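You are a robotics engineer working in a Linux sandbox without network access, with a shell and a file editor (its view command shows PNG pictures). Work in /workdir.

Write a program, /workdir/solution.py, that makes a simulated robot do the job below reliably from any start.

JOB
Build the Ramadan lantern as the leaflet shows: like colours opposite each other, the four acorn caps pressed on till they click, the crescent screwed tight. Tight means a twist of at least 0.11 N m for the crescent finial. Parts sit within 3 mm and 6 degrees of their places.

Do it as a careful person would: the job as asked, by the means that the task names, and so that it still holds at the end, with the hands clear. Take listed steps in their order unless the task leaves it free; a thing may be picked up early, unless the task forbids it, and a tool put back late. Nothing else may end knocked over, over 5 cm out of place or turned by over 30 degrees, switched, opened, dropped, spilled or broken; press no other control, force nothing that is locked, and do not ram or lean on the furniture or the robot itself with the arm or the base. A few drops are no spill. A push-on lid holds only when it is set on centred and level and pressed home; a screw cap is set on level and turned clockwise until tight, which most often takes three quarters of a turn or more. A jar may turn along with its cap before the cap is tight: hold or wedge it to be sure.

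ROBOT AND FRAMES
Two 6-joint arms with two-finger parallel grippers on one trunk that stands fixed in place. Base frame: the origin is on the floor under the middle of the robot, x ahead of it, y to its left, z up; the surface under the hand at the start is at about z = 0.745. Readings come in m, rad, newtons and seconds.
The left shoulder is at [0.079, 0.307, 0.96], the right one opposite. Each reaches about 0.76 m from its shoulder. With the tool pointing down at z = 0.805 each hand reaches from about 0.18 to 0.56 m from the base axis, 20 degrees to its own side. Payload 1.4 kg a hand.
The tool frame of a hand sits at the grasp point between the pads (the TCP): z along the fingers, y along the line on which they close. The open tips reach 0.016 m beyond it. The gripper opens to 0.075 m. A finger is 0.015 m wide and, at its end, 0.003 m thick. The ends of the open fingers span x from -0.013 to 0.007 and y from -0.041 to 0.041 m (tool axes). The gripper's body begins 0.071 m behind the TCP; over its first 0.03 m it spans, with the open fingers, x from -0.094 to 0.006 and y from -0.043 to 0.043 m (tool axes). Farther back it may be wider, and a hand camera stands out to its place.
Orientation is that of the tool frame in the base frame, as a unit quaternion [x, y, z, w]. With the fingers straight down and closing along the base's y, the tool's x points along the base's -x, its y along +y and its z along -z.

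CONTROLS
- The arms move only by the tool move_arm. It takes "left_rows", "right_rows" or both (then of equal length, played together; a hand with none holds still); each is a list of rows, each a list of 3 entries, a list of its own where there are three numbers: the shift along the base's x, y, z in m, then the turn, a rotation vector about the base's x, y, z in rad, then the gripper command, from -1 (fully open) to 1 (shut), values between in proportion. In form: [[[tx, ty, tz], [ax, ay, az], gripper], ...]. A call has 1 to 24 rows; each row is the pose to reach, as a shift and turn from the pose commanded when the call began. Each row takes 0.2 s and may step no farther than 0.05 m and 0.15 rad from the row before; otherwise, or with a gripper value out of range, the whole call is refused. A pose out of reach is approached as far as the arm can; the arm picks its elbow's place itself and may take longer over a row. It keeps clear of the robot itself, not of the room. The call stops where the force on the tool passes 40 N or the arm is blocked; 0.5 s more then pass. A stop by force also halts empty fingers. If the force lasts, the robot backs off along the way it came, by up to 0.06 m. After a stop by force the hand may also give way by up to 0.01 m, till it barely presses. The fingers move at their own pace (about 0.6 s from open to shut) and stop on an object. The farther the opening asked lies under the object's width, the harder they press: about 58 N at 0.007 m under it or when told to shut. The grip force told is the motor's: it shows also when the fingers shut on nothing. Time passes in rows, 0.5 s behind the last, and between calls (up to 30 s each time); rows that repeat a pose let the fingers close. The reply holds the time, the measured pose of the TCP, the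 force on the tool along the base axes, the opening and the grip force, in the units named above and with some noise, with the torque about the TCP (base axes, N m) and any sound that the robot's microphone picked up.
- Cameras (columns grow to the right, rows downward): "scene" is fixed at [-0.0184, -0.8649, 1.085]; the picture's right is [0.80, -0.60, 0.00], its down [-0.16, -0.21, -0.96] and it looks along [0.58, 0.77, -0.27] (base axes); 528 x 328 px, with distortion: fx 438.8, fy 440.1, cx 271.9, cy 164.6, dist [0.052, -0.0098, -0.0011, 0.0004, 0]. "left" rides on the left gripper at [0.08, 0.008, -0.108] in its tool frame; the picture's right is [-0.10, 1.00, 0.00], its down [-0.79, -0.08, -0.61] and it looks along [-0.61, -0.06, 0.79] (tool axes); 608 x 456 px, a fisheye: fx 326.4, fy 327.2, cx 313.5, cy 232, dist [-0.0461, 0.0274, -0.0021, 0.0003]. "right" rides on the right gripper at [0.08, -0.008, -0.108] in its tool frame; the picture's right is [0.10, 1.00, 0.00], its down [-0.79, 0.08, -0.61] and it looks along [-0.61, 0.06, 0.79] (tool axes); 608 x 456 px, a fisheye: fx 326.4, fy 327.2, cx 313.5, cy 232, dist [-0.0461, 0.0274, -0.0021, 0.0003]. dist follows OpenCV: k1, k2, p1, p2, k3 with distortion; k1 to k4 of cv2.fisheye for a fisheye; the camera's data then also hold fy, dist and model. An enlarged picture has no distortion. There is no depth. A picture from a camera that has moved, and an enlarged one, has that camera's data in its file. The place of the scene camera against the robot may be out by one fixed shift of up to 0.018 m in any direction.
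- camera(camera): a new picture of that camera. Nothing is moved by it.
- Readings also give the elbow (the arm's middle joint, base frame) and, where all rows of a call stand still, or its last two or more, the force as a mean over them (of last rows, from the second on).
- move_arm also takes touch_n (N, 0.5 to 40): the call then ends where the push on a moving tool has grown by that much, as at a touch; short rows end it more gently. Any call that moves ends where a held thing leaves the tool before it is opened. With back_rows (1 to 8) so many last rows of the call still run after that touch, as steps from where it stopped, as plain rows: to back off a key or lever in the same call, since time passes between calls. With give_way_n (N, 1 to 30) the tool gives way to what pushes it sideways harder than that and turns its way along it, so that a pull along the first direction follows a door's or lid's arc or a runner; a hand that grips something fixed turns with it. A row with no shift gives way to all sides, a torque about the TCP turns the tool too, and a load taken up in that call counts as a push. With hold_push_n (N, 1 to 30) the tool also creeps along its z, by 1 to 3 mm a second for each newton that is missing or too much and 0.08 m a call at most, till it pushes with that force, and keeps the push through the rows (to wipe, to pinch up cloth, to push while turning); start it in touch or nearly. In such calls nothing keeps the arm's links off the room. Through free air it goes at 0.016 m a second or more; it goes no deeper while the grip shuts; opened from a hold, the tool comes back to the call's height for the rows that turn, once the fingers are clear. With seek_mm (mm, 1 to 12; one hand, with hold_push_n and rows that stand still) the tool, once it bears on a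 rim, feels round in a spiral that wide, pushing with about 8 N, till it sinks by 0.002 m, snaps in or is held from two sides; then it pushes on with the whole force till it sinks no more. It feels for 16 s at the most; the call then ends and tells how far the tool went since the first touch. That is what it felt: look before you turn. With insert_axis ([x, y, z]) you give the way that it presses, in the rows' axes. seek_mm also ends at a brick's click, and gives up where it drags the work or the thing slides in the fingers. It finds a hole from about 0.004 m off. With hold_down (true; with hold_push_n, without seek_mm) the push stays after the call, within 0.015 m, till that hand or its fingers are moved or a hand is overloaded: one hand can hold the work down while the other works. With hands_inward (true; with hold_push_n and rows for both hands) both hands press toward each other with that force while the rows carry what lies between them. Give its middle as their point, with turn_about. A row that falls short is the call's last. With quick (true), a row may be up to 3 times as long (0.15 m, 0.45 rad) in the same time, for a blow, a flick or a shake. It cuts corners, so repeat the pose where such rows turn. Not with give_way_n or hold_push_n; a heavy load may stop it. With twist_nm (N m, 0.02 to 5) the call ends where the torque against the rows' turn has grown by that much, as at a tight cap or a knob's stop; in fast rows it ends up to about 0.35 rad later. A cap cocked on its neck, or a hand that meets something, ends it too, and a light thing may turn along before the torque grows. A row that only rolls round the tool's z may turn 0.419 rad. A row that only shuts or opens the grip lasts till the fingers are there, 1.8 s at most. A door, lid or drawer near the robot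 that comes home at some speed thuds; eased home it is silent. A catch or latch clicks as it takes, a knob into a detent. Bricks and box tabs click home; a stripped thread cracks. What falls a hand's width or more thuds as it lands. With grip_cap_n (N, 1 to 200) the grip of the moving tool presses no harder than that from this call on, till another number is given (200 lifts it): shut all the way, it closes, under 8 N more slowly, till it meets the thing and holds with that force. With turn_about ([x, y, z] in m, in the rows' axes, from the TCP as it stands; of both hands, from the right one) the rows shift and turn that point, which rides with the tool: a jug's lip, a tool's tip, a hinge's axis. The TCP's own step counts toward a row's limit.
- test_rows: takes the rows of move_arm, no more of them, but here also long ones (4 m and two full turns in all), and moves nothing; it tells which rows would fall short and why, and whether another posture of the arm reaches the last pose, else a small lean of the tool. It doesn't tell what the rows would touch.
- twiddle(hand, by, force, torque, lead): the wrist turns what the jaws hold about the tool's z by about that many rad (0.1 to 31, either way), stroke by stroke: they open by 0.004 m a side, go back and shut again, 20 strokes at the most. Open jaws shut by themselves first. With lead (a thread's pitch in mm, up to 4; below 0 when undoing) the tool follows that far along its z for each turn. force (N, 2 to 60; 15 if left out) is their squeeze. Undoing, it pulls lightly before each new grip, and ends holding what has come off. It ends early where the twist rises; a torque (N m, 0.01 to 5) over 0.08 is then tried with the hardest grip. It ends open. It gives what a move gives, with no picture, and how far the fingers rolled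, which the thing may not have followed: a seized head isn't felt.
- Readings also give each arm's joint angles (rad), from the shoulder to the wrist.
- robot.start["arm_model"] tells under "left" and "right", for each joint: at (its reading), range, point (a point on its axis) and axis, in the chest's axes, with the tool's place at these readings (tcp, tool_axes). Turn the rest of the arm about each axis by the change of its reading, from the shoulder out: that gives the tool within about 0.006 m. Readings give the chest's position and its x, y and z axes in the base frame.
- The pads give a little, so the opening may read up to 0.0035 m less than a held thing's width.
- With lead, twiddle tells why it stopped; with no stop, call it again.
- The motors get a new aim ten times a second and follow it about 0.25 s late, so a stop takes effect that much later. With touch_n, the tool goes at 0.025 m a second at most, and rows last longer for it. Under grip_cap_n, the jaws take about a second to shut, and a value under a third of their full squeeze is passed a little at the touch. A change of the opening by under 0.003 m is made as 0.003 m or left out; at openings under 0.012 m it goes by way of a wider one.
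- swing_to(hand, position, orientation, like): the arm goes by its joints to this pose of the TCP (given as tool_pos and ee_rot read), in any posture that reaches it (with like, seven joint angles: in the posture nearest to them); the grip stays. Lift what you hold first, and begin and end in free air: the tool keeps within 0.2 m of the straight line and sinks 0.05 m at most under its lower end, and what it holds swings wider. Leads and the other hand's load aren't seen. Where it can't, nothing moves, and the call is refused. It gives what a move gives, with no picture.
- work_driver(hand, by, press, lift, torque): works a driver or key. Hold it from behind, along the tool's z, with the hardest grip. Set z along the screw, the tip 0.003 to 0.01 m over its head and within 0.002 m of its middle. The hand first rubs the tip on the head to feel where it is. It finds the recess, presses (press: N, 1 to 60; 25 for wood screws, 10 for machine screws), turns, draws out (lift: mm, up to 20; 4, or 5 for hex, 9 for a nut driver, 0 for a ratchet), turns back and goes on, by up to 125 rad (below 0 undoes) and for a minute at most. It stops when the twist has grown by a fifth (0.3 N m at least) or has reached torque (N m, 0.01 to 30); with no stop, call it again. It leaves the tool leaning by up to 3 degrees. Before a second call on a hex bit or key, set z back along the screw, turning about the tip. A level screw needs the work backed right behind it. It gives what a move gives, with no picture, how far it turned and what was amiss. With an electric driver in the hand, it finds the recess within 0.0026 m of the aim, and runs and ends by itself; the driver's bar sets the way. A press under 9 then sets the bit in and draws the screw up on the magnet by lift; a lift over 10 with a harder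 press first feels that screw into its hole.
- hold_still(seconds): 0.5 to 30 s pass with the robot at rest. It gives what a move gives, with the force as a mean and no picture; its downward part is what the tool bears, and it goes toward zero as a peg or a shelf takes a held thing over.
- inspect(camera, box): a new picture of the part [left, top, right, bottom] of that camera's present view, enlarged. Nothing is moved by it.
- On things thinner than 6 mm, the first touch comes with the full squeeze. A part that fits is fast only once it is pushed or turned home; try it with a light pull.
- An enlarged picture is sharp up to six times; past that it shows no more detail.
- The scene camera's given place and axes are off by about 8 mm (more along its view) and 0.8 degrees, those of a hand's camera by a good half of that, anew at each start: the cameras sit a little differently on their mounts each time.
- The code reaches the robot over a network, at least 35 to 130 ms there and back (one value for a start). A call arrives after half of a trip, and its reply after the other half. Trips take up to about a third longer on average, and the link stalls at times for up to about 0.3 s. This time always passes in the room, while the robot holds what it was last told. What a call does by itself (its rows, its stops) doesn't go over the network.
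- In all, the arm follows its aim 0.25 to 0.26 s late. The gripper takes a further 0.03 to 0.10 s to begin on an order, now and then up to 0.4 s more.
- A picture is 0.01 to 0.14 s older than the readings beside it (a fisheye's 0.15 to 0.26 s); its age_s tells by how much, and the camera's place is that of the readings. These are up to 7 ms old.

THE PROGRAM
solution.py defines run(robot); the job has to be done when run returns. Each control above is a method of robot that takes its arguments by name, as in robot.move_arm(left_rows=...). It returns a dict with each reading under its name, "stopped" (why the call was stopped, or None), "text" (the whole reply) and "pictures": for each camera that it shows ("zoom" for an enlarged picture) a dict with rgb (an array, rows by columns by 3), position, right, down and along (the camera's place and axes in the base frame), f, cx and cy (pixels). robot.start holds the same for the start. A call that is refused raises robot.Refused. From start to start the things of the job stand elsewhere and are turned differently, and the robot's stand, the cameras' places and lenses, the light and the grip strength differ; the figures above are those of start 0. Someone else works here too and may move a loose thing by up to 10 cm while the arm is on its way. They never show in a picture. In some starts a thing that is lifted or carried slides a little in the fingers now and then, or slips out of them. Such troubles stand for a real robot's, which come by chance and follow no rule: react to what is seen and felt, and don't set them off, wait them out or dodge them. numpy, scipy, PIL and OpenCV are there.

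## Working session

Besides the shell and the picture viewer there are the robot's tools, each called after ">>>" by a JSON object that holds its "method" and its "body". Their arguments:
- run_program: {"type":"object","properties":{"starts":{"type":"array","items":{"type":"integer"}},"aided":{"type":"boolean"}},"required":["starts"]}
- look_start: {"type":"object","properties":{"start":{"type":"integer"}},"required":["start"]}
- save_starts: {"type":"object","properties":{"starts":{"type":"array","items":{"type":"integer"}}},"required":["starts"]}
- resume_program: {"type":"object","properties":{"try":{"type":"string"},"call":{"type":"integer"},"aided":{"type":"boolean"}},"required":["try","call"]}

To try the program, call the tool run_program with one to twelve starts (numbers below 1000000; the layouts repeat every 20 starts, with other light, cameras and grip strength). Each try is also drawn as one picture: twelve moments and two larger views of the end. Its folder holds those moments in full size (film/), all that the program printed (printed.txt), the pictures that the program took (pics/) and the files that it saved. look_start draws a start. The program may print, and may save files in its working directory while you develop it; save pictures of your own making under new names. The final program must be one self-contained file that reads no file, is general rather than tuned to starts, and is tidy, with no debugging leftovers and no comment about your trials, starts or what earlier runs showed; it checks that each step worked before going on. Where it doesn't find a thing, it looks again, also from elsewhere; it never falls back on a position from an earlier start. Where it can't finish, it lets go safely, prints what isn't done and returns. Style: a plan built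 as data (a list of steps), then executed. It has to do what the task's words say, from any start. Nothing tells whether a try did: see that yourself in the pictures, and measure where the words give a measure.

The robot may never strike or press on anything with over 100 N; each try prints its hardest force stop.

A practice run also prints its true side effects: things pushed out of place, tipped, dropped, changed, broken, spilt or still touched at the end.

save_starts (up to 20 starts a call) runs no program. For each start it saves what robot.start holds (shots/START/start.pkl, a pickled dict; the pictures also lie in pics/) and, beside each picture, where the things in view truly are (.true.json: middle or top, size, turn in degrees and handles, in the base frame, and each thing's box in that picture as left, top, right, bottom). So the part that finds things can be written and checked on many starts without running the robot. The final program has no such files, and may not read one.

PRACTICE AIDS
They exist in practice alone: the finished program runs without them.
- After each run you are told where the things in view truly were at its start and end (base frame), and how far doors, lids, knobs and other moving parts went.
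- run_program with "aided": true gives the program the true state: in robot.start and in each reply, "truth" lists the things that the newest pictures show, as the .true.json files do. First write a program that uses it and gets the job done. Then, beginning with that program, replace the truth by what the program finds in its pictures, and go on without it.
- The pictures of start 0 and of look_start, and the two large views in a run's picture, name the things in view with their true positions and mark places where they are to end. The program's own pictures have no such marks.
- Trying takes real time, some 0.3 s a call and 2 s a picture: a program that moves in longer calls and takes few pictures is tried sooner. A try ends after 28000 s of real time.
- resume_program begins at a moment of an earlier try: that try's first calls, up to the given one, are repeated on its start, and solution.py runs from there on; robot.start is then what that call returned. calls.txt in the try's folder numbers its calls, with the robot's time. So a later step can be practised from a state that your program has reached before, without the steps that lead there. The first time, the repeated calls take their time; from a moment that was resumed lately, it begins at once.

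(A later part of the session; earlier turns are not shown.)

```bash
cd /workdir && cat src/70_bench.py
```

```text
# ---------------------------------------------------------------------------- the workplace

SURVEY_VIEWS = ((0.27, 0.34, 0, 0, 0), (0.40, 0.35, 0, 10, 0), (0.46, 0.33, 70, 0, -15),
                (0.45, 0.16, 20, 15, 0), (0.36, 0.02, 45, 12, 0), (0.30, 0.16, -35, 5, 0))
SURVEY_HEIGHT = 1.0
PARKING = (0.23, 0.34, 0, 0, 0)
NARROW_GAP = 16 * MM
OPEN_HAND = gripper_shape(FULL_GAP)
KEEP_OUT = Shape().slab(ring(330, 12), 0, 135)
GOOD_FIT = 0.45
ARM_DRIFT = spread(1.0, 0.5, 0.2, 0.4) ** 2


class Lost(Trouble):
    """A thing is not where it was thought to be."""


@dataclass(eq=False)
class Thing:
    kind: Kind
    pose: np.ndarray

    @property
    def middle(self):
        return self.kind.middle(self.pose)


def high_pose(arm, x, out, inward, tilt, lean):
    """A pose high over the table, mirrored for the arm: out is toward its own side, inward the heading away from it."""
    return shift(x, -arm.side * out, SURVEY_HEIGHT) @ tool_frame(arm.side * inward * DEG, tilt * DEG, arm.side * lean * DEG)


def levelled(pose, height):
    return shift(*pose[:2, 3], height) @ turn(Z, yaw_of(pose))


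def likeliest(picture, shape, guess, roots, others=(), colour=None):
    """Fits a shape that is most likely near the guess (the first spread), but may be farther off (a second one).

    The fewer edges show, the clearer the second fit has to win.
    """
    fits = [fit_shape(picture, shape, guess, root, others, colour, tries) for root, tries in zip(roots, (1, 3))]
    return fits[-1] if fits[-1].quality > fits[0].quality + 0.04 + 7 / (fits[0].count + 10) else fits[0]


def fit_resting(picture, kind, guess, others, tries):
    """Fits a thing that rests on the table about there; one that does not rest in its usual way counts for less."""
    upright = guess[2, 2] > 0.99
    root = spread_about(shift(*kind.middle(guess)), guess, (6, 6, 0.7 if upright else 1.5), (0.4, 0.4, 12) if upright else (7, 7, 12))
    fit = fit_shape(picture, kind.shape, guess, root, others, kind.colour, tries)
    fit.quality -= 0.07 * (abs(guess[2, 2] - kind.rests[0][2, 2]) > 0.5)
    return fit


def about(point, rotation):
    """The move(s) that rotate about a point."""
    return shift(*point) @ rotation @ shift(*-point)


def surroundings(shape, pose, margin):
    """Points that span a placed shape with a margin around it."""
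    corners = shape.corners[::1 + len(shape.corners) // 400]
    return (apply(pose, corners)[:, None] + margin * np.vstack([np.eye(3), -np.eye(3)])).reshape(-1, 3)


class Bench:
    """The robot's arms and what they know of the table."""

    def __init__(self, robot):
        self.arms = [Arm(robot, "right"), Arm(robot, "left")]
        self.table = Table()
        self.lantern = None      # the pose of the base
        self.built = []          # the parts in the lantern, with poses in its frame
        self.loose = []
        self.fixtures = []
        self.active = None       # the arm that is not parked
        self.random = np.random.default_rng(0)

    # what is where

    def assembly(self):
        """The lantern as far as it is built, as a kind of thing."""
        shape = Shape().add(BASE.shape)
        for thing in self.built:
            shape.add(thing.kind.shape, thing.pose)
        return replace(BASE, shape=shape)

    def bodies(self, without=()):
        """The shapes and poses of all things on the table."""
        bodies = [(thing.kind.shape, thing.pose) for thing in self.loose if thing not in without]
        if self.lantern is not None and BASE not in without:
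            bodies += [(BASE.shape, self.lantern)]
            bodies += [(thing.kind.shape, self.lantern @ thing.pose) for thing in self.built if thing not in without]
        return bodies

    def on_lantern(self, point):
        return np.abs(apply(inverse(self.lantern), point)[:2]).max() < 60 * MM

    @property
    def perched(self):
        """The part that has been let go on the lantern and is not known to be in its seat, if there is one."""
        return next((thing for thing in self.loose if self.on_lantern(thing.middle)), None)

    def shift_lantern(self, pose):
        """Notes a new pose of the lantern, which takes along what is perched on it."""
        if self.perched:
            self.perched.pose = pose @ inverse(self.lantern) @ self.perched.pose
        self.lantern = pose

    def other(self, arm):
        return self.arms[arm is self.arms[0]]

    def obstacles(self, arm, without=()):
        robot = [(OPEN_HAND, high_pose(self.other(arm), *PARKING))]
        robot += [(ARM_STAND, shift(*each.model.stand[:3, 3])) for each in self.arms]
        return Obstacles(self.table, self.bodies(without) + self.fixtures + robot)

    def nearest_arm(self, point):
        return min(self.arms, key=lambda arm: np.linalg.norm(point[:2] - arm.model.stand[:2, 3]))

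    @contextmanager
    def avoiding(self, *bodies):
        """Keeps the hands clear of some more bodies for a while."""
        self.fixtures += bodies
        try:
            yield
        finally:
            del self.fixtures[-len(bodies):]

    # getting about

    def move(self, arm, pose):
        """Takes the tool to a pose through free air."""
        goal = arm.model.joints(pose)
        way = find_way(arm, arm.shape, goal, self.obstacles(arm)) if joint_room(goal) > 0 else None
        if way is None:
            raise Trouble(f"there is no free way for the {arm.name} hand")
        arm.travel(way)
        if not arm.command_known:
            arm.take_command()

    def go(self, arm, pose, gap=None):
        """The same, once the other arm has got out of the way."""
        if self.active not in (None, arm):
            self.park(self.active)
        self.active = arm
        if gap is not None:
            arm.gap = gap
        self.move(arm, pose)

    def park(self, arm):
        self.go(arm, high_pose(arm, *PARKING))
        self.active = None

    def viewpoints(self, arm, target, distances, tilts, count, margin=25 * MM):
        """Postures, picked at random, from which the arm can look at the target."""
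        draw = lambda low, high: self.random.uniform(low, high, 3000)
        poses = arm.viewpoint(target, draw(*distances), arm.bearing(target) + draw(-110, 110) * DEG,
                              draw(*tilts) * DEG, draw(-30, 30) * DEG, draw(10, 22) * DEG)
        obstacles, hand = self.obstacles(arm), arm.shape
        postures = arm.model.joints(poses[arm.model.room(poses) > 0.1])
        free = (joints for joints in postures if abs(joints[4]) < 1.0 and obstacles.room(arm, hand, joints) > margin)
        return np.array(list(itertools.islice(free, count))).reshape(-1, 6)

    # looking round

    def overview(self, arm, scatter=0.0):
        """Wide pictures of the arm's half of the table."""
        pictures = []
        for view in SURVEY_VIEWS:
            pose = high_pose(arm, *view + scatter * self.random.uniform(-1, 1, 5) * (0.025, 0.025, 25, 8, 8))
            if arm.model.room(pose) > 0.02 and self.obstacles(arm).clearance(OPEN_HAND, pose) > 15 * MM:
                self.go(arm, pose, NARROW_GAP)
                pictures.append(arm.look())
        return pictures

    def tray_views(self, arm):
        """Wide pictures of the trays on the arm's side, from places far apart."""
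        pictures = []
        for pose, _ in self.table.trays:
            if arm is self.nearest_arm(pose[:3, 3]):
                with self.avoiding((KEEP_OUT, pose)):
                    tools = arm.model.tool(self.viewpoints(arm, pose[:3, 3], (0.27, 0.33), (-20, 30), 60))
                    eyes = (tools @ arm.model.mount)[:, :3, 3]
                    gaps = np.linalg.norm(eyes - eyes[:1], axis=1)
                    for _ in range(min(4, len(tools))):
                        best = gaps.argmax()
                        gaps = np.minimum(gaps if pictures else np.inf, np.linalg.norm(eyes - eyes[best], axis=1))
                        self.go(arm, tools[best], NARROW_GAP)
                        pictures.append(arm.look())
        return pictures

    def map_table(self, pictures):
        """Finds the table, its trays, the leaflet and the base."""
        survey = Survey(pictures)
        if survey.table is None:
            raise Trouble("the table is not in view")
        self.table = survey.table
        self.fixtures = [(tray_shape(*half / MM), pose) for pose, half in self.table.trays]
        self.fixtures += [(LEAFLET.shape, pose) for _, pose in survey.find(LEAFLET, 1)]
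        self.find_lantern(survey)
        return survey

    def find_lantern(self, survey):
        for shape, pose in self.fixtures:
            if shape is LEAFLET.shape:
                survey.explain(LEAFLET_PROP, pose)
        assembly = self.assembly()
        found = survey.find(assembly, 1)
        if not found:
            raise Lost("the base is not in view")
        pose = levelled(found[0][1], TABLE_Z)
        if self.lantern is None:
            self.lantern = pose
        change = difference(pose, self.lantern)
        change[5] = wrapped(change[5], BASE.period)
        if np.linalg.norm(change[:2]) > 12 * MM or abs(change[5]) > 10 * DEG:
            self.shift_lantern(nudged(self.lantern, change))
        survey.explain(assembly.shape, self.lantern)

    def take_stock(self, survey):
        """Finds the parts that are not in the lantern yet."""
        self.loose = [self.perched] if self.perched else []
        known = self.built + self.loose
        for kind in LARGEST_FIRST:
            for _, pose in survey.find(kind, kind.count - sum(thing.kind is kind for thing in known)):
                survey.explain(kind.shape, pose)
                self.loose.append(Thing(kind, pose))

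    def look_round(self):
        """Finds all things anew, from other places than before; with a part in one hand, only the lantern."""
        arms = sorted((arm for arm in self.arms if not arm.held), key=lambda arm: arm is not self.active)
        survey = Survey([picture for arm in arms for picture in self.overview(arm, 1.0) + self.tray_views(arm)], self.table)
        self.find_lantern(survey)
        if len(arms) == 2:
            self.take_stock(survey)

    def calibrate(self, arm):
        """Looks at the base from many sides, until the arm's errors are known."""
        arm.gap = FULL_GAP
        calibration = Calibration(arm, self.lantern)
        postures = self.viewpoints(arm, self.lantern[:3, 3] + [0, 0, 0.03], (0.22, 0.34), (-25, 55), 120)
        agreeing = 0
        for _ in range(min(18, len(postures))):
            doubts = calibration.doubts(postures)
            best = np.argmax(np.linalg.slogdet(doubts)[1] - np.abs(postures - arm.joints).max(1))
            self.go(arm, arm.model.tool(postures[best]))
            postures = np.delete(postures, best, 0)
            picture = arm.look(surroundings(BASE.shape, self.lantern, 15 * MM))
            fit = fit_shape(picture, BASE.shape, self.lantern, np.linalg.cholesky(doubts[best] + 4 * VIEW_NOISE))
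            if fit.quality > 0.55:
                agreeing = calibration.add(picture, fit)
            if agreeing >= 10:
                break
        if agreeing < 8:
            raise Trouble(f"the {arm.name} arm's views of the base do not agree")

    def square_up(self):
        """Moves the frame of the map, which the first sight of the base has set, to lie square to the shoulders."""
        right, left = (arm.model.stand[:2, 3] for arm in self.arms)
        move = shift(SHOULDER_X) @ turn(Z, np.arctan2(*(left - right))) @ shift(*-(left + right) / 2)
        self.lantern = move @ self.lantern
        for arm in self.arms:
            errors = arm.model.errors.copy()
            errors[4] = difference(move @ arm.model.stand, arm.shoulder)
            arm.model = arm.model.with_errors(errors)

    def get_bearings(self):
        for arm in self.arms:
            arm.take_command()
        self.park(self.arms[1])
        pictures = {arm: self.overview(arm) for arm in self.arms}
        self.map_table(sum(pictures.values(), []))
        for arm in self.arms[::-1]:
            pictures[arm] += self.tray_views(arm)
            with self.avoiding((KEEP_OUT, self.lantern)):
                self.calibrate(arm)
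        self.square_up()
        for arm in self.arms:
            for picture in pictures[arm]:
                picture.place(arm.model)
        self.take_stock(self.map_table(sum(pictures.values(), [])))
        self.fixtures += [(RACK, thing.pose) for thing in self.loose if thing.kind.flat]

    # looking closely

    def examine(self, arm, kind, pose, others, anew=False):
        """Goes where the thing shows well, nearby or (anew) far from here, and fits it there; the pose need only be rough."""
        middle, size = kind.middle(pose), np.ptp(kind.shape.corners, axis=0).max()
        if self.active not in (None, arm):
            self.park(self.active)
        postures = self.viewpoints(arm, middle, (0.18 + 0.4 * size, 0.21 + 0.6 * size), (-15, 35), 12)
        if not len(postures):
            raise Trouble(f"there is no place to look at the {kind.name} from")
        shown = np.array([len(Picture(arm.lens, arm.model, joints, 0.0, arm.gap).edges(kind.shape, pose, others)[0])
                          for joints in postures])
        merits = shown / (shown.max() + 1) + (0.3 if anew else -0.1) * np.abs(postures - arm.joints).max(1)
        self.go(arm, arm.model.tool(postures[merits.argmax()]))
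        picture = arm.look(surroundings(kind.shape, pose, 14 * MM))
        if kind is not BASE and self.on_lantern(middle):
            roots = spread_about(shift(*middle), pose, (2, 2, 2), (2, 2, 4)), spread_about(shift(*middle), pose, (4, 4, 5), (8, 8, 15))
            guesses = pose @ turn(Z, np.arange(0, anew * kind.period + 0.01, 30 * DEG))
            fit = max((likeliest(picture, kind.shape, guess, roots, others, kind.colour) for guess in guesses), key=Fit.merit)
        else:
            guesses = kind.ways_to_rest([*middle[:2], self.table.floor(middle)], yaw_of(pose))
            fit = max((fit_resting(picture, kind, guess, others, 1 + 6 // len(guesses)) for guess in guesses), key=Fit.merit)
        if fit.quality < GOOD_FIT:
            raise Lost(f"the {kind.name} is not where it was")
        return fit

    def locate(self, thing):
        """Looks at a loose thing closely. If two looks do not find it, it is struck off."""
        for anew in (False, True):
            with suppress(Lost):
                fit = self.examine(self.nearest_arm(thing.middle), thing.kind, thing.pose, self.bodies(without=[thing]), anew)
                thing.pose = fit.pose
                return fit
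        self.loose.remove(thing)
        raise Lost(f"the {thing.kind.name} is not where it was")

    def sight_lantern(self, arm, focus=None, in_front=()):
        """The lantern's pose as the arm's camera sees it now; focus is the world points to enlarge."""
        shape = self.assembly().shape
        picture = arm.look(surroundings(shape, self.lantern, 3 * MM) if focus is None else focus)
        others = self.bodies(without=[BASE]) + list(in_front)
        others += [(each.held.kind.shape, each.tool @ each.held.pose) for each in self.arms if each.held]
        fit = likeliest(picture, shape, self.lantern, (spread(1.2, 0.4, 0.15, 0.6), spread(5, 0.7, 0.2, 3)), others)
        if fit.quality < GOOD_FIT:
            raise Lost("the lantern is not where it was")
        self.lantern = levelled(fit.pose, TABLE_Z)
        return fit.pose, picture
```

```bash
cd /workdir && cat src/80_hands.py
```

```text
# ---------------------------------------------------------------------------- handling parts

PICK_HEIGHT = 44 * MM
HOVER = 4 * MM
LIGHT_PUSH = -1.2 * UP
FEELERS = ((0, 0), (2, 0), (-2, 0), (0, 1.7), (0, -1.7), (4, 0), (-4, 0))
WIGGLE = np.array([turn(Z, k * np.pi / 4) @ shift(min(4, k, 16 - k) * MM) @ turn(Z, -k * np.pi / 4) for k in range(1, 17)])


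class Handler(Bench):
    """Picks parts up, carries them and sets them down."""

    # choosing holds

    def holds(self, grips, poses, moves, without=(), among=None, slack=0.0):
        """The best hold for each arm and grip on a part in one of these poses."""
        found = []
        for arm in self.arms:
            obstacles = self.obstacles(arm, without)
            found += [best_hold(arm, grip, poses, moves, obstacles, slack) for grip in grips
                      if among is None or any(hold.arm is arm and hold.grip is grip for hold in among)]
        return [hold for hold in found if hold]

    def lift_for(self, thing):
        """How far a thing has to be lifted to be free."""
        if thing is not self.perched:
            return PICK_HEIGHT
        return max(PICK_HEIGHT, TABLE_Z + (ROD_TIP + 20) * MM - apply(thing.pose, thing.kind.shape.corners)[:, 2].min())

    def takes(self, thing, among=None):
        """The holds by which a thing can be taken up; in a tight spot, also those that may brush its neighbours."""
        there = thing.kind.grips, thing.kind.alike(thing.pose), lifts(self.lift_for(thing))
        return self.holds(*there, among=among) or ([] if among else self.holds(*there, slack=2.5 * MM))

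    def free_spots(self, arm, thing):
        """Flat places with much room around them and within easy reach, best first."""
        places = np.mgrid[0.2:0.6:0.01, -0.55:0.55:0.01].reshape(2, -1).T
        radius = np.ptp(thing.kind.shape.corners, axis=0).max() / 2
        places = places[self.table.holds(places, radius + 0.04)]
        places = np.c_[places, self.table.floor(places)]
        flat = np.vstack([apply(pose, shape.skin) for shape, pose in self.fixtures])
        tall = np.vstack([apply(pose, shape.skin) for shape, pose in self.bodies(without=[thing])])
        edge, room = (cKDTree(points[:, :2]).query(places[:, :2])[0] - radius for points in (flat, tall))
        reach = np.linalg.norm(places[:, :2] - arm.model.stand[:2, 3], axis=1)
        merit = np.minimum(room, 0.09) + 0.3 * np.minimum(edge, 0.05) - 0.4 * np.abs(reach - 0.33)
        spots = []
        for index in sorted(np.flatnonzero((edge > 0.012) & (room > 0.02)), key=lambda index: -merit[index]):
            if len(spots) < 3 and all(np.linalg.norm(places[index] - spot) > 0.06 for spot in spots):
                spots.append(places[index])
        return spots

    def plan_detour(self, thing, takes, gives):
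        """The best way to set a thing down so that it can be taken for its goal, as (cost, take, put)."""
        kind, best = thing.kind, (np.inf, None, None)
        for spot in self.free_spots(min(takes, key=lambda hold: hold.cost).arm, thing):
            for pose in kind.ways_to_rest(spot):
                there = kind.grips, kind.alike(pose), lifts(PICK_HEIGHT), [thing]
                onward = best_pair(self.holds(*there, gives), gives)[0]
                if onward < best[0]:
                    cost, take, put = best_pair(takes, self.holds(*there, takes))
                    best = min(best, (cost + onward, take, put), key=lambda plan: plan[0])
            if best[1]:
                break
        return best

    # the hand's work

    def grasp(self, thing, doubt, take):
        """Shuts the fingers on a thing, whose pose has that covariance, after a second look from just above it.

        Returns the pose that the tool was to have.
        """
        arm, kind = take.arm, thing.kind
        self.go(arm, shift(z=PICK_HEIGHT) @ take.tool, take.grip.opening)
        picture = arm.look(surroundings(kind.shape, thing.pose, 6 * MM))
        roots = np.linalg.cholesky(doubt + ARM_DRIFT), spread_about(shift(*thing.middle), thing.pose, (4, 4, 2), (3, 3, 6))
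        fit = likeliest(picture, kind.shape, thing.pose, roots, self.bodies(without=[thing]), kind.colour)
        if fit.quality < GOOD_FIT:
            raise Lost(f"the {kind.name} has moved")
        tool = fit.pose @ inverse(thing.pose) @ take.tool
        thing.pose = fit.pose
        self.reach_down(arm, tool, 16 * MM)
        self.shut(arm, take.grip, kind)
        return tool

    def pick(self, thing, fit, take):
        """Takes up a thing that has just been examined."""
        arm, kind = take.arm, thing.kind
        tool = self.grasp(thing, 2 * fit.covariance, take)
        missed = difference(inverse(arm.tool) @ tool, np.eye(4))
        arm.way_out = tool[2, 3] + self.lift_for(thing)
        self.loose.remove(thing)
        arm.held = Thing(kind, nudged(np.eye(4), missed * [1, 0, 1, 0, 1, 0]) @ inverse(take.grip.pose))
        arm.weight, arm.weight_at = kind.weight, arm.held.middle
        self.withdraw(arm)
        self.check_hold(arm)

    def clasp(self, hold, kind, height):
        """Shuts the fingers on a piece of the lantern, coming down from that height. Returns the pose that the tool was to have."""
        arm, before = hold.arm, self.lantern
        self.go(arm, shift(z=height) @ hold.tool, hold.grip.opening)
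        tool = self.sight_lantern(arm)[0] @ inverse(before) @ hold.tool
        self.reach_down(arm, tool, height - 18 * MM)
        self.shut(arm, hold.grip, kind)
        return tool

    def unclasp(self, arm):
        arm.relax()
        arm.set_gap(arm.grip.opening)
        self.withdraw(arm)

    def reach_down(self, arm, tool, height):
        """Brings the open fingers straight down to a pose, having settled at that height over it."""
        arm.way_out = arm.aim[2, 3]
        arm.settle(shift(z=height) @ tool, 1.8 * MM)
        for _ in range(3):
            arm.glide(tool, 4 * MM)
            if np.linalg.norm(difference(arm.tool, tool)[:3]) < 1.8 * MM:
                break
        if np.linalg.norm(difference(arm.tool, tool)[:3]) > 3.5 * MM:
            raise Lost("something is in the fingers' way")

    def shut(self, arm, grip, kind):
        arm.grip = grip
        arm.set_gap(0, 2)
        if not grip.closed_on(arm.width):
            raise Lost(f"the fingers missed the {kind.name}")

    def withdraw(self, arm):
        """Lifts the hand straight out from among the things."""
        if arm.way_out is not None:
            arm.glide(shift(z=arm.way_out - arm.aim[2, 3]) @ arm.aim, 7 * MM, 1)
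        arm.way_out = None

    def check_hold(self, arm):
        """Sees how the part sits in the fingers."""
        kind = arm.held.kind
        if arm.grip.closed_on(arm.width):
            picture = arm.look(surroundings(kind.shape, arm.tool @ arm.held.pose, 8 * MM))
            guess = picture.tool @ arm.held.pose
            pads = shift(*apply(picture.tool, arm.grip.pad * UP)) @ turn(Z, np.arctan2(-picture.tool[0, 1], picture.tool[1, 1]))
            roots = [spread_about(pads, guess, *sizes) for sizes in (((0.6, 0.4, 0.5), (0.4, 0.5, 0.4)), ((2.5, 0.7, 4), (1.5, 8, 1.5)))]
            fit = likeliest(picture, kind.shape, guess, roots[:1 if kind.flat else 2], self.bodies(), kind.colour)
            if fit.quality > GOOD_FIT:
                arm.held.pose = inverse(picture.tool) @ fit.pose
                return
        raise Lost(f"the {kind.name} is not in the fingers as it should be")

    def watch_hold(self, arm):
        """Has the other arm see how a flat part hangs over the lantern, since the hand's own camera sees it edge on."""
        kind, watcher = arm.held.kind, self.other(arm)
        lantern, hand = self.sight_lantern(arm)[0], (gripper_shape(arm.width), arm.tool)
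        pose = arm.tool @ arm.held.pose
        target = (kind.middle(pose) + apply(lantern, 0.1 * UP)) / 2
        with self.avoiding((arm.shape, arm.tool), (FOREARM, arm.model.frames(arm.joints)[2])):
            postures = self.viewpoints(watcher, target, (0.28, 0.38), (5, 55), 25)
            if not len(postures):
                raise Trouble(f"there is no place to look at the {kind.name} from")
            tools = watcher.model.tool(postures)
            facing = np.abs(unit((tools @ watcher.model.mount)[:, :3, 3] - target) @ pose[:3, 1])
            both = np.vstack([surroundings(kind.shape, pose, 10 * MM), apply(lantern, BASE.shape.corners)])
            try:
                self.move(watcher, tools[np.argmax(facing.clip(max=0.7) - 0.1 * np.abs(postures - watcher.joints).max(1))])
                seen, picture = self.sight_lantern(watcher, both, [hand])
            finally:
                self.move(watcher, high_pose(watcher, *PARKING))
        change = seen @ inverse(lantern)
        root = spread_about(change @ arm.tool, change @ pose, (4, 0.8, 4), (0.6, 8, 0.6))
        fit = fit_shape(picture, kind.shape, change @ pose, root, self.bodies() + [hand], kind.colour)
        if fit.quality < GOOD_FIT:
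            raise Lost(f"the {kind.name} is not in the fingers as it should be")
        arm.held.pose = inverse(change @ arm.tool) @ fit.pose

    def carry(self, arm, poses, moves, height):
        """Carries the held part to that height over the easiest of these poses, and returns this pose."""
        grip = replace(arm.grip, pose=inverse(arm.held.pose))
        hold = best_hold(arm, grip, poses, moves, self.obstacles(arm), 3 * MM)
        if hold is None:
            raise Trouble(f"the {arm.held.kind.name} cannot be set down as it is held")
        self.go(arm, shift(z=height) @ hold.tool)
        arm.way_out = arm.aim[2, 3]
        return hold.pose

    def feelers(self, tool):
        """A pose of the tool, and then poses a little aside of it."""
        across = unit(tool[:2, 1])
        return [shift(*(ahead * across[::-1] * [1, -1] + aside * across) * MM) @ tool for ahead, aside in FEELERS]

    def feel_down(self, arm, tool, rim, depth, tries=None):
        """Sets the held part lightly on a rim, that high over its seat, till it sinks by the depth.

        Where it does not, it is wiggled, then lifted and set on a little aside. Returns the seat that it has found.
        """
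        for number, place in enumerate(self.feelers(tool)[:tries]):
            if number:
                arm.glide(shift(z=rim + HOVER) @ place, 2 * MM, 6)
            goal = shift(z=rim - depth) @ place
            arm.glide(goal, 2 * MM, 5, LIGHT_PUSH)
            if arm.tool[2, 3] > goal[2, 3]:
                arm.shake_through(WIGGLE @ goal, 4)
            if arm.tool[2, 3] < goal[2, 3] and np.linalg.norm(difference(arm.tool, goal)[:2]) < 5.5 * MM:
                return place
        raise Trouble(f"the {arm.held.kind.name} does not go in")

    def release(self, arm):
        """Lets the held part go where it is and lifts the hand off. Returns the part as a loose thing."""
        thing = Thing(arm.held.kind, arm.tool @ arm.held.pose)
        width = 2 * np.abs(apply(arm.held.pose, thing.kind.shape.corners)[:, 1]).max()
        arm.weight = 0.0
        arm.glide(arm.tool, rest=3)
        arm.set_gap(max(width + 10 * MM, arm.grip.opening) if width < 0.05 else arm.grip.opening)
        arm.held = None
        self.loose.append(thing)
        self.withdraw(arm)
        return thing

    def put_down(self, arm, poses):
        """Sets the held part on the table in one of these poses, and returns it as a loose thing."""
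        tool = self.carry(arm, poses, lifts(PICK_HEIGHT), PICK_HEIGHT) @ inverse(arm.held.pose)
        arm.settle(shift(z=10 * MM) @ tool)
        arm.glide(shift(z=-2 * MM) @ tool, 2 * MM, 5, LIGHT_PUSH)
        return self.release(arm)

    def set_aside(self, arm):
        """Puts the held part down wherever there is room."""
        kind = arm.held.kind
        poses = [kind.alike(pose) for spot in self.free_spots(arm, arm.held) for pose in kind.ways_to_rest(spot)]
        return self.put_down(arm, np.reshape(poses, (-1, 4, 4)))

    def fetch(self, kind, poses, moves):
        """Gets a part of that kind into a hand so that it can be brought to one of the poses."""
        things = [thing for thing in ([self.perched] if self.perched else self.loose) if thing.kind is kind]
        if not things:
            raise Lost(f"no {kind.name} is in view")
        gives = self.holds(kind.grips, poses, moves, things)
        if not gives:
            raise Trouble(f"the place of the {kind.name} is out of reach")
        thing = min(things, key=lambda thing: min(best_pair(self.takes(thing, gives), gives)[0], 10 + self.random.random()))
        for _ in range(3):
            fit = self.locate(thing)
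            takes = self.takes(thing)
            if not takes:
                raise Trouble(f"the {kind.name} cannot be got at")
            cost, take, put = best_pair(takes, gives)
            detour = self.plan_detour(thing, takes, gives) if cost > 4 else (np.inf,)
            if cost < detour[0] + 0.5:
                return self.pick(thing, fit, take)
            if detour[0] == np.inf:
                break
            _, take, put = detour
            self.pick(thing, fit, take)
            thing = self.put_down(take.arm, kind.alike(put.pose))
        raise Trouble(f"the {kind.name} cannot be turned the right way")
```

```bash
cd /workdir && cat src/85_build.py src/90_plan.py
```

```text
# ---------------------------------------------------------------------------- building

ATTEMPTS = 6
EASY_REACH = 0.28
BASE_FRICTION = 7.0
BASE_TRAIL = 0.08
PRESS_FORCES = (10, 16, 22, 28, 33, 37)
TIGHT = 0.25
PITCH = 0.8 * MM
MOST_STROKES = 40
STROKE_STEP = 0.035


@dataclass
class Step:
    """One step of the plan. A part's seat is in the lantern's frame; the heights are in millimetres over the seat."""
    text: str
    action: object
    kind: Kind = None
    seat: np.ndarray = None
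    entries: tuple = ()      # where the part has to find its way into or onto something
    clear: float = 0.0       # where it is clear of the lantern


def drawn(pose, pulls):
    """The base's pose(s) once its first rod has been shifted so, and how far askew it is pulled. It swings in behind the rod."""
    rod = apply(pose, np.array([ROD_OFFSET, ROD_OFFSET, 0]) * MM)
    askew = wrapped(yaw_of(pose) + np.pi / 4 - np.arctan2(pulls[..., 1], pulls[..., 0]))
    left = 2 * np.arctan(np.tan(askew / 2) * np.exp(-np.linalg.norm(pulls, axis=-1) / BASE_TRAIL))
    return shift(pulls[..., 0], pulls[..., 1]) @ about(rod, turn(Z, left - askew)) @ pose, np.abs(askew)


class Builder(Handler):
    """Carries out the steps of the plan."""

    @property
    def holder(self):
        return next((arm for arm in self.arms if arm.held), None)

    def carry_out(self, step):
        """Does a step; where something goes wrong, it takes stock and tries again."""
        lost = False
        for attempt in range(ATTEMPTS):
            try:
                if attempt:
                    lost |= self.free_hands()
                    if step.kind and self.taken(step.seat):
                        return
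                    if lost and self.lantern is not None:
                        self.look_for(step)
                    lost = False
                    if self.holder and attempt >= 3:
                        self.set_aside(self.holder)
                return step.action(self, step)
            except Trouble as trouble:
                print(f"While trying to {step.text}: {trouble}")
                lost |= isinstance(trouble, Lost)
        raise Trouble(f"{ATTEMPTS} tries have failed")

    def look_for(self, step):
        """Looks round. A part that is nowhere on the table will be looked for at its seat."""
        self.look_round()
        if step.kind and not self.holder and not self.perched:
            if sum(thing.kind is step.kind for thing in self.loose + self.built) < step.kind.count:
                self.loose.append(Thing(step.kind, self.lantern @ step.seat))

    def stand_back(self):
        """Puts down what the hands still hold, and parks them."""
        self.free_hands()
        if self.holder:
            self.set_aside(self.holder)
        if self.active:
            self.park(self.active)

    def free_hands(self):
        """Gets the hands out from among the things after a mishap. Returns whether a part has been dropped."""
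        dropped = False
        for arm in self.arms:
            if arm.held and arm.width < 1 * MM:
                arm.held, arm.weight, dropped = None, 0.0, True
            if arm.way_out is not None:
                arm.relax()
                if not arm.held and not arm.gap:
                    arm.set_gap(max(arm.grip.opening, arm.width + 10 * MM))
                self.withdraw(arm)
            if not arm.command_known:
                arm.take_command()
        return dropped

    def look_over(self, step):
        self.get_bearings()

    # the base

    def plan_drag(self):
        """How to draw the base nearer to both shoulders, as (hold on a rod, the rod's shift); None if it is near enough."""
        ideal = np.array([SHOULDER_X + EASY_REACH, 0])
        obstacles = self.obstacles(self.arms[0], [BASE])
        least = min(obstacles.clearance(BASE.shape, self.lantern) - 1.5 * MM, 6 * MM)
        pulls = np.mgrid[-0.24:0.1:0.01, -0.16:0.17:0.01].reshape(2, -1).T
        options = []
        for pose in BASE.alike(self.lantern):
            takes = self.holds(BASE.grips, pose[None], lifts(0.08))
            ends, askew = drawn(pose, pulls)
            misses = np.linalg.norm(ends[:, :2, 3] - ideal, axis=1) + 0.012 * askew
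            useful = (misses < np.linalg.norm(pose[:2, 3] - ideal) - 0.02) & (askew < 1.5) & self.table.holds(ends[:, :3, 3], 0.09)
            options += [(miss, pull, takes) for miss, pull in zip(misses[useful], pulls[useful]) if takes]
        for _, pull, takes in sorted(options, key=lambda option: option[0]):
            pose = takes[0].pose
            way = drawn(pose, np.linspace(pull, pull / 6, 6))[0]
            if obstacles.clearance(BASE.shape, way[0]) > 12 * MM and all(obstacles.clearance(BASE.shape, each) > least for each in way):
                take = best_pair(takes, self.holds(BASE.grips, pose[None], shift(*pull) @ lifts(0.08), [BASE], takes))[1]
                if take:
                    return take, pull
        return None

    def slide_base(self, step):
        """Draws the base by one of its rods to where both hands reach all of it."""
        for _ in range(3):
            plan = self.plan_drag()
            if plan is None:
                break
            self.drag(*plan)
        self.lantern = max(BASE.alike(self.lantern), key=lambda pose: pose[0, 0])

    def drag(self, take, pull):
        arm, before = take.arm, self.lantern
        tool = self.clasp(take, BASE, 0.08)
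        force = BASE_FRICTION * unit([*pull, 0])
        arm.glide(tool, rest=0, push=force)
        arm.glide(shift(*pull) @ tool, 6 * MM, 3, force)
        arm.relax()
        arm.set_gap(24 * MM)
        self.lantern = drawn(take.pose, (arm.tool - tool)[:2, 3])[0] @ inverse(take.pose) @ before
        self.withdraw(arm)
        self.lantern = levelled(self.examine(arm, BASE, self.lantern, self.bodies(without=[BASE])).pose, TABLE_Z)

    # the parts

    def line_up(self, step, seats):
        """Fetches the part and brings it just over one of the seats. Returns the arm, and its tool's pose with the part seated."""
        seats, moves = np.concatenate([step.kind.alike(seat) for seat in seats]), lifts(step.clear * MM)
        if not self.holder:
            self.fetch(step.kind, self.lantern @ seats, moves)
        arm = self.holder
        seat = inverse(self.lantern) @ self.carry(arm, self.lantern @ seats, moves, step.clear * MM)
        self.check_hold(arm)
        if step.kind.flat:
            self.watch_hold(arm)
        for within in (2.5, 0.9):
            tool = self.sight_lantern(arm)[0] @ seat @ inverse(arm.held.pose)
            if arm.aim[2, 3] - tool[2, 3] > (step.entries[0] + 40) * MM:
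                arm.settle(shift(z=(step.clear - 12) * MM) @ tool, 2 * MM)
            arm.settle(shift(z=step.entries[0] * MM + HOVER) @ tool, within * MM)
            if within > 1:
                self.check_hold(arm)
        return arm, tool

    def insert(self, step):
        """Puts a part into its seat from above."""
        if self.perched and self.seated(step):
            return
        arm, tool = self.line_up(step, [step.seat])
        for entry in step.entries:
            if arm.aim[2, 3] - tool[2, 3] > (entry + 8) * MM:
                arm.glide(shift(z=(entry + 2) * MM) @ tool, 5 * MM, 2)
            tool = self.feel_down(arm, tool, entry * MM, min(3.5, entry / 2) * MM, None if entry == step.entries[0] else 1)
        if step.entries[-1] > 6:
            arm.glide(shift(z=2 * MM) @ tool, 5 * MM, 0, LIGHT_PUSH)
            self.feel_down(arm, tool, 4 * MM, 1.5 * MM, 1)
        self.release(arm)
        self.check_seat(arm, step)

    def perch(self, step):
        """Stands a cap loosely on its rod, or on the handiest bare one if the hand that picks it up cannot reach its own."""
        bare = [rod for rod in turn(Z, np.arange(4) * np.pi / 2) @ step.seat if not self.taken(rod)]
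        arm, tool = self.line_up(step, [step.seat] if self.perched or self.within_reach(step) else bare)
        self.feel_down(arm, tool, step.entries[0] * MM, 3.5 * MM)
        self.release(arm)

    def stands_on_pin(self, step):
        """Looks whether the part stands upright on its pin, and returns the part's pose in the lantern's frame if it does."""
        if self.perched and not self.holder:
            fit = self.locate(self.perched)
            pose = inverse(self.sight_lantern(self.active)[0]) @ fit.pose
            off = apply(inverse(step.seat), step.kind.middle(pose)) - step.kind.centre
            if np.linalg.norm(off[:2]) < 5 * MM and off[2] < (step.entries[0] + 1) * MM and pose[2, 2] > 0.9:
                return pose
        return None

    def onto_pin(self, step, put_on):
        """Has the part put on till it is seen to stand on its pin, and returns its pose in the lantern's frame."""
        pose = self.stands_on_pin(step)
        for _ in range(2):
            if pose is None:
                put_on(step)
                pose = self.stands_on_pin(step)
        if pose is None:
            raise Trouble(f"the {step.kind.name} does not stay on its pin")
        return pose

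    def press_on(self, step):
        """Stands a cap on its rod, takes it anew from above and presses it down till it clicks."""
        for arm in self.arms:
            arm.heard = ""
        self.onto_pin(step, self.perch)
        holds = self.holds(PRESSING_GRIPS, self.lantern @ CAP.alike(step.seat), lifts(PICK_HEIGHT), [self.perched])
        if not holds:
            raise Trouble(f"the {step.kind.name} cannot be reached from above")
        hold = min(holds, key=lambda hold: hold.cost + hold.grip.cost)
        arm = hold.arm
        tool = self.clasp(replace(hold, pose=shift(z=2 * MM) @ hold.pose), CAP, PICK_HEIGHT)
        try:
            for force in PRESS_FORCES:
                if not self.clicked:
                    arm.glide(shift(z=-2 * MM) @ tool, rest=2, push=-force * UP)
            arm.glide(arm.aim, rest=0)
        finally:
            if self.clicked:
                self.book(step)
            self.unclasp(arm)
        if self.perched:
            raise Trouble(f"the {step.kind.name} does not click")

    @property
    def clicked(self):
        heard = " ".join(arm.heard for arm in self.arms)
        return heard.count("snap") + heard.count("click") > heard.count("pop")

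    def taken(self, seat):
        return any(np.allclose(seat[:3, 3], thing.pose[:3, 3]) for thing in self.built)

    def within_reach(self, step):
        """Whether the arm that has the part, or is nearest to it, can easily bring it to its seat."""
        arms = [self.holder] if self.holder else [self.nearest_arm(thing.middle) for thing in self.loose if thing.kind is step.kind]
        holds = self.holds(SIDE_GRIPS, self.lantern @ step.kind.alike(step.seat), lifts(step.clear * MM))
        return any(hold.arm in arms and hold.cost < 1.8 for hold in holds)

    def screw_on(self, step):
        """Stands the crescent on its stud and turns it clockwise, stroke by stroke, till a fresh grip finds it tight."""
        pose = self.onto_pin(step, self.start_thread)
        yaw, height = yaw_of(pose), pose[2, 3] - step.seat[2, 3]
        for _ in range(MOST_STROKES):
            turned, stopped = self.stroke(shift(z=np.clip(height, 0, 5 * MM)) @ step.seat @ turn(Z, yaw))
            yaw, height = yaw - turned, height - PITCH * turned / (2 * np.pi)
            if stopped and turned < 12 * DEG and self.seated(replace(step, seat=step.seat @ turn(Z, yaw))):
                return
        raise Trouble(f"the {step.kind.name} does not get tight")

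    def start_thread(self, step):
        """Sets the crescent on its stud with a wiggle and a little turn, till a light pull shows that the thread has caught."""
        arm, tool = self.line_up(step, [step.seat])
        for place in self.feelers(tool):
            arm.glide(shift(z=step.entries[0] * MM + HOVER) @ place, 2 * MM, 4)
            goal = shift(z=(step.entries[0] - 3) * MM) @ place
            arm.glide(goal, 2 * MM, 5, LIGHT_PUSH)
            turns = about(apply(goal, arm.held.pose[:3, 3]), turn(Z, np.linspace(0, -8 * DEG, len(WIGGLE))))
            arm.shake_through(WIGGLE @ turns @ goal, 4)
            rest = arm.tool
            arm.glide(shift(z=rest[2, 3] + 6 * MM - goal[2, 3]) @ arm.aim, 2 * MM, 6)
            if arm.tool[2, 3] < rest[2, 3] + 3 * MM:
                arm.glide(rest, 2 * MM, 5, LIGHT_PUSH)
                return self.release(arm)
        raise Trouble(f"the {step.kind.name} does not catch on its thread")

    def stroke(self, pose):
        """Turns the crescent, which has that pose on the lantern, as far as a hand can.

        Returns how far it has gone, and whether the twist has stopped it.
        """
        poses, thing = self.lantern @ CRESCENT.alike(pose), self.perched
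        for angle in np.arange(150, 29, -15) * DEG:
            turns = about(poses[0, :3, 3], turn(Z, np.linspace(0, -angle, 7)))
            holds = self.holds(TURNING_GRIPS, poses, np.concatenate([turns, shift(z=PICK_HEIGHT) @ turns[[0, -1]]]), [thing])
            if holds:
                break
        else:
            raise Trouble("no hand can turn the crescent")
        hold = min(holds, key=lambda hold: hold.cost + hold.grip.cost)
        arm = hold.arm
        tool = self.clasp(hold, CRESCENT, PICK_HEIGHT)
        try:
            arm.glide(tool, rest=3, push=2 * LIGHT_PUSH)
            axis = (tool @ inverse(hold.grip.pose))[:3, 3]
            stopped = arm.twist(about(axis, turn(Z, -np.arange(0, angle, STROKE_STEP))) @ tool, TIGHT)
        finally:
            turned = -difference(arm.tool, tool)[5]
            thing.pose = self.lantern @ pose @ turn(Z, -turned)
            self.unclasp(arm)
        return turned, stopped

    def seated(self, step):
        """Looks from another place whether the part on the lantern sits in its seat after all."""
        self.locate(self.perched)
        try:
            self.check_seat(self.active, step)
        except Trouble:
            return False
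        return True

    def check_seat(self, arm, step):
        """Makes sure that the part which has been let go sits in its seat."""
        thing = self.perched
        lantern, picture = self.sight_lantern(arm)
        seat = min(lantern @ step.kind.alike(step.seat), key=lambda pose: np.abs(pose - thing.pose).sum())
        roots = spread(0.5, 0.5, 0.4, 1), spread(1.5, 4, 2, 3)
        fit = likeliest(picture, step.kind.shape, seat, roots, self.bodies(without=[thing]), step.kind.colour)
        off = difference(fit.pose, seat)
        if fit.quality < GOOD_FIT or np.linalg.norm(off[:2]) > 3 * MM or off[2] > 2.5 * MM:
            raise Trouble(f"the {step.kind.name} does not sit in its place")
        self.book(step)

    def book(self, step):
        self.loose.remove(self.perched)
        self.built.append(Thing(step.kind, step.seat))
# ---------------------------------------------------------------------------- the plan

def seat(x, y, z, yaw=0):
    return shift(x * MM, y * MM, z * MM) @ turn(Z, yaw * DEG)


CORNERS = square(ROD_OFFSET)[[0, 3, 1, 2]]   # the far ones first
SIDES = ((RED_PANE, ROD_OFFSET, 0, 90), (RED_PANE, -ROD_OFFSET, 0, 90), (GREEN_PANE, 0, -ROD_OFFSET, 0), (GREEN_PANE, 0, ROD_OFFSET, 0))

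PLAN = [
    Step("look over the table", Builder.look_over),
    Step("draw the base within reach", Builder.slide_base),
    Step("set the candle holder into the base", Builder.insert, HOLDER, seat(0, 0, 11.5), (5.5,), 128),
    Step("stand the candle in the holder", Builder.insert, CANDLE, seat(0, 0, 14.5), (15,), 125),
    *[Step(f"slide pillar {number} over its rod", Builder.insert, PILLAR, seat(x, y, 11.5), (107.5, 5.5), 128)
      for number, (x, y) in enumerate(CORNERS, 1)],
    *[Step(f"slide a {kind.name} into the grooves", Builder.insert, kind, seat(x, y, 17, yaw), (89.5,), 122)
      for kind, x, y, yaw in SIDES],
    Step("lay the top plate over the rods", Builder.insert, TOP, seat(0, 0, 106.5), (12.5,), 36),
    *[Step(f"press acorn cap {number} onto its rod", Builder.press_on, CAP, seat(x, y, 109.5), (9.5,), 34)
      for number, (x, y) in enumerate(CORNERS, 1)],
    Step("set the dome into the collar", Builder.insert, DOME, seat(0, 0, 113.5), (9,), 36),
    Step("screw the crescent onto the dome", Builder.screw_on, CRESCENT, seat(0, 0, 178.9), (7.8,), 28),
]


def run(robot):
    builder = Builder(robot)
    for number, step in enumerate(PLAN):
        try:
            builder.carry_out(step)
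        except Trouble as trouble:
            print(f"Giving up, since {trouble}. Not done:", *[left.text for left in PLAN[number:]], sep="\n- ")
            break
    else:
        print("The lantern is built.")
    for _ in range(3):
        try:
            return builder.stand_back()
        except Trouble as trouble:
            print(f"While clearing the hands: {trouble}")
```

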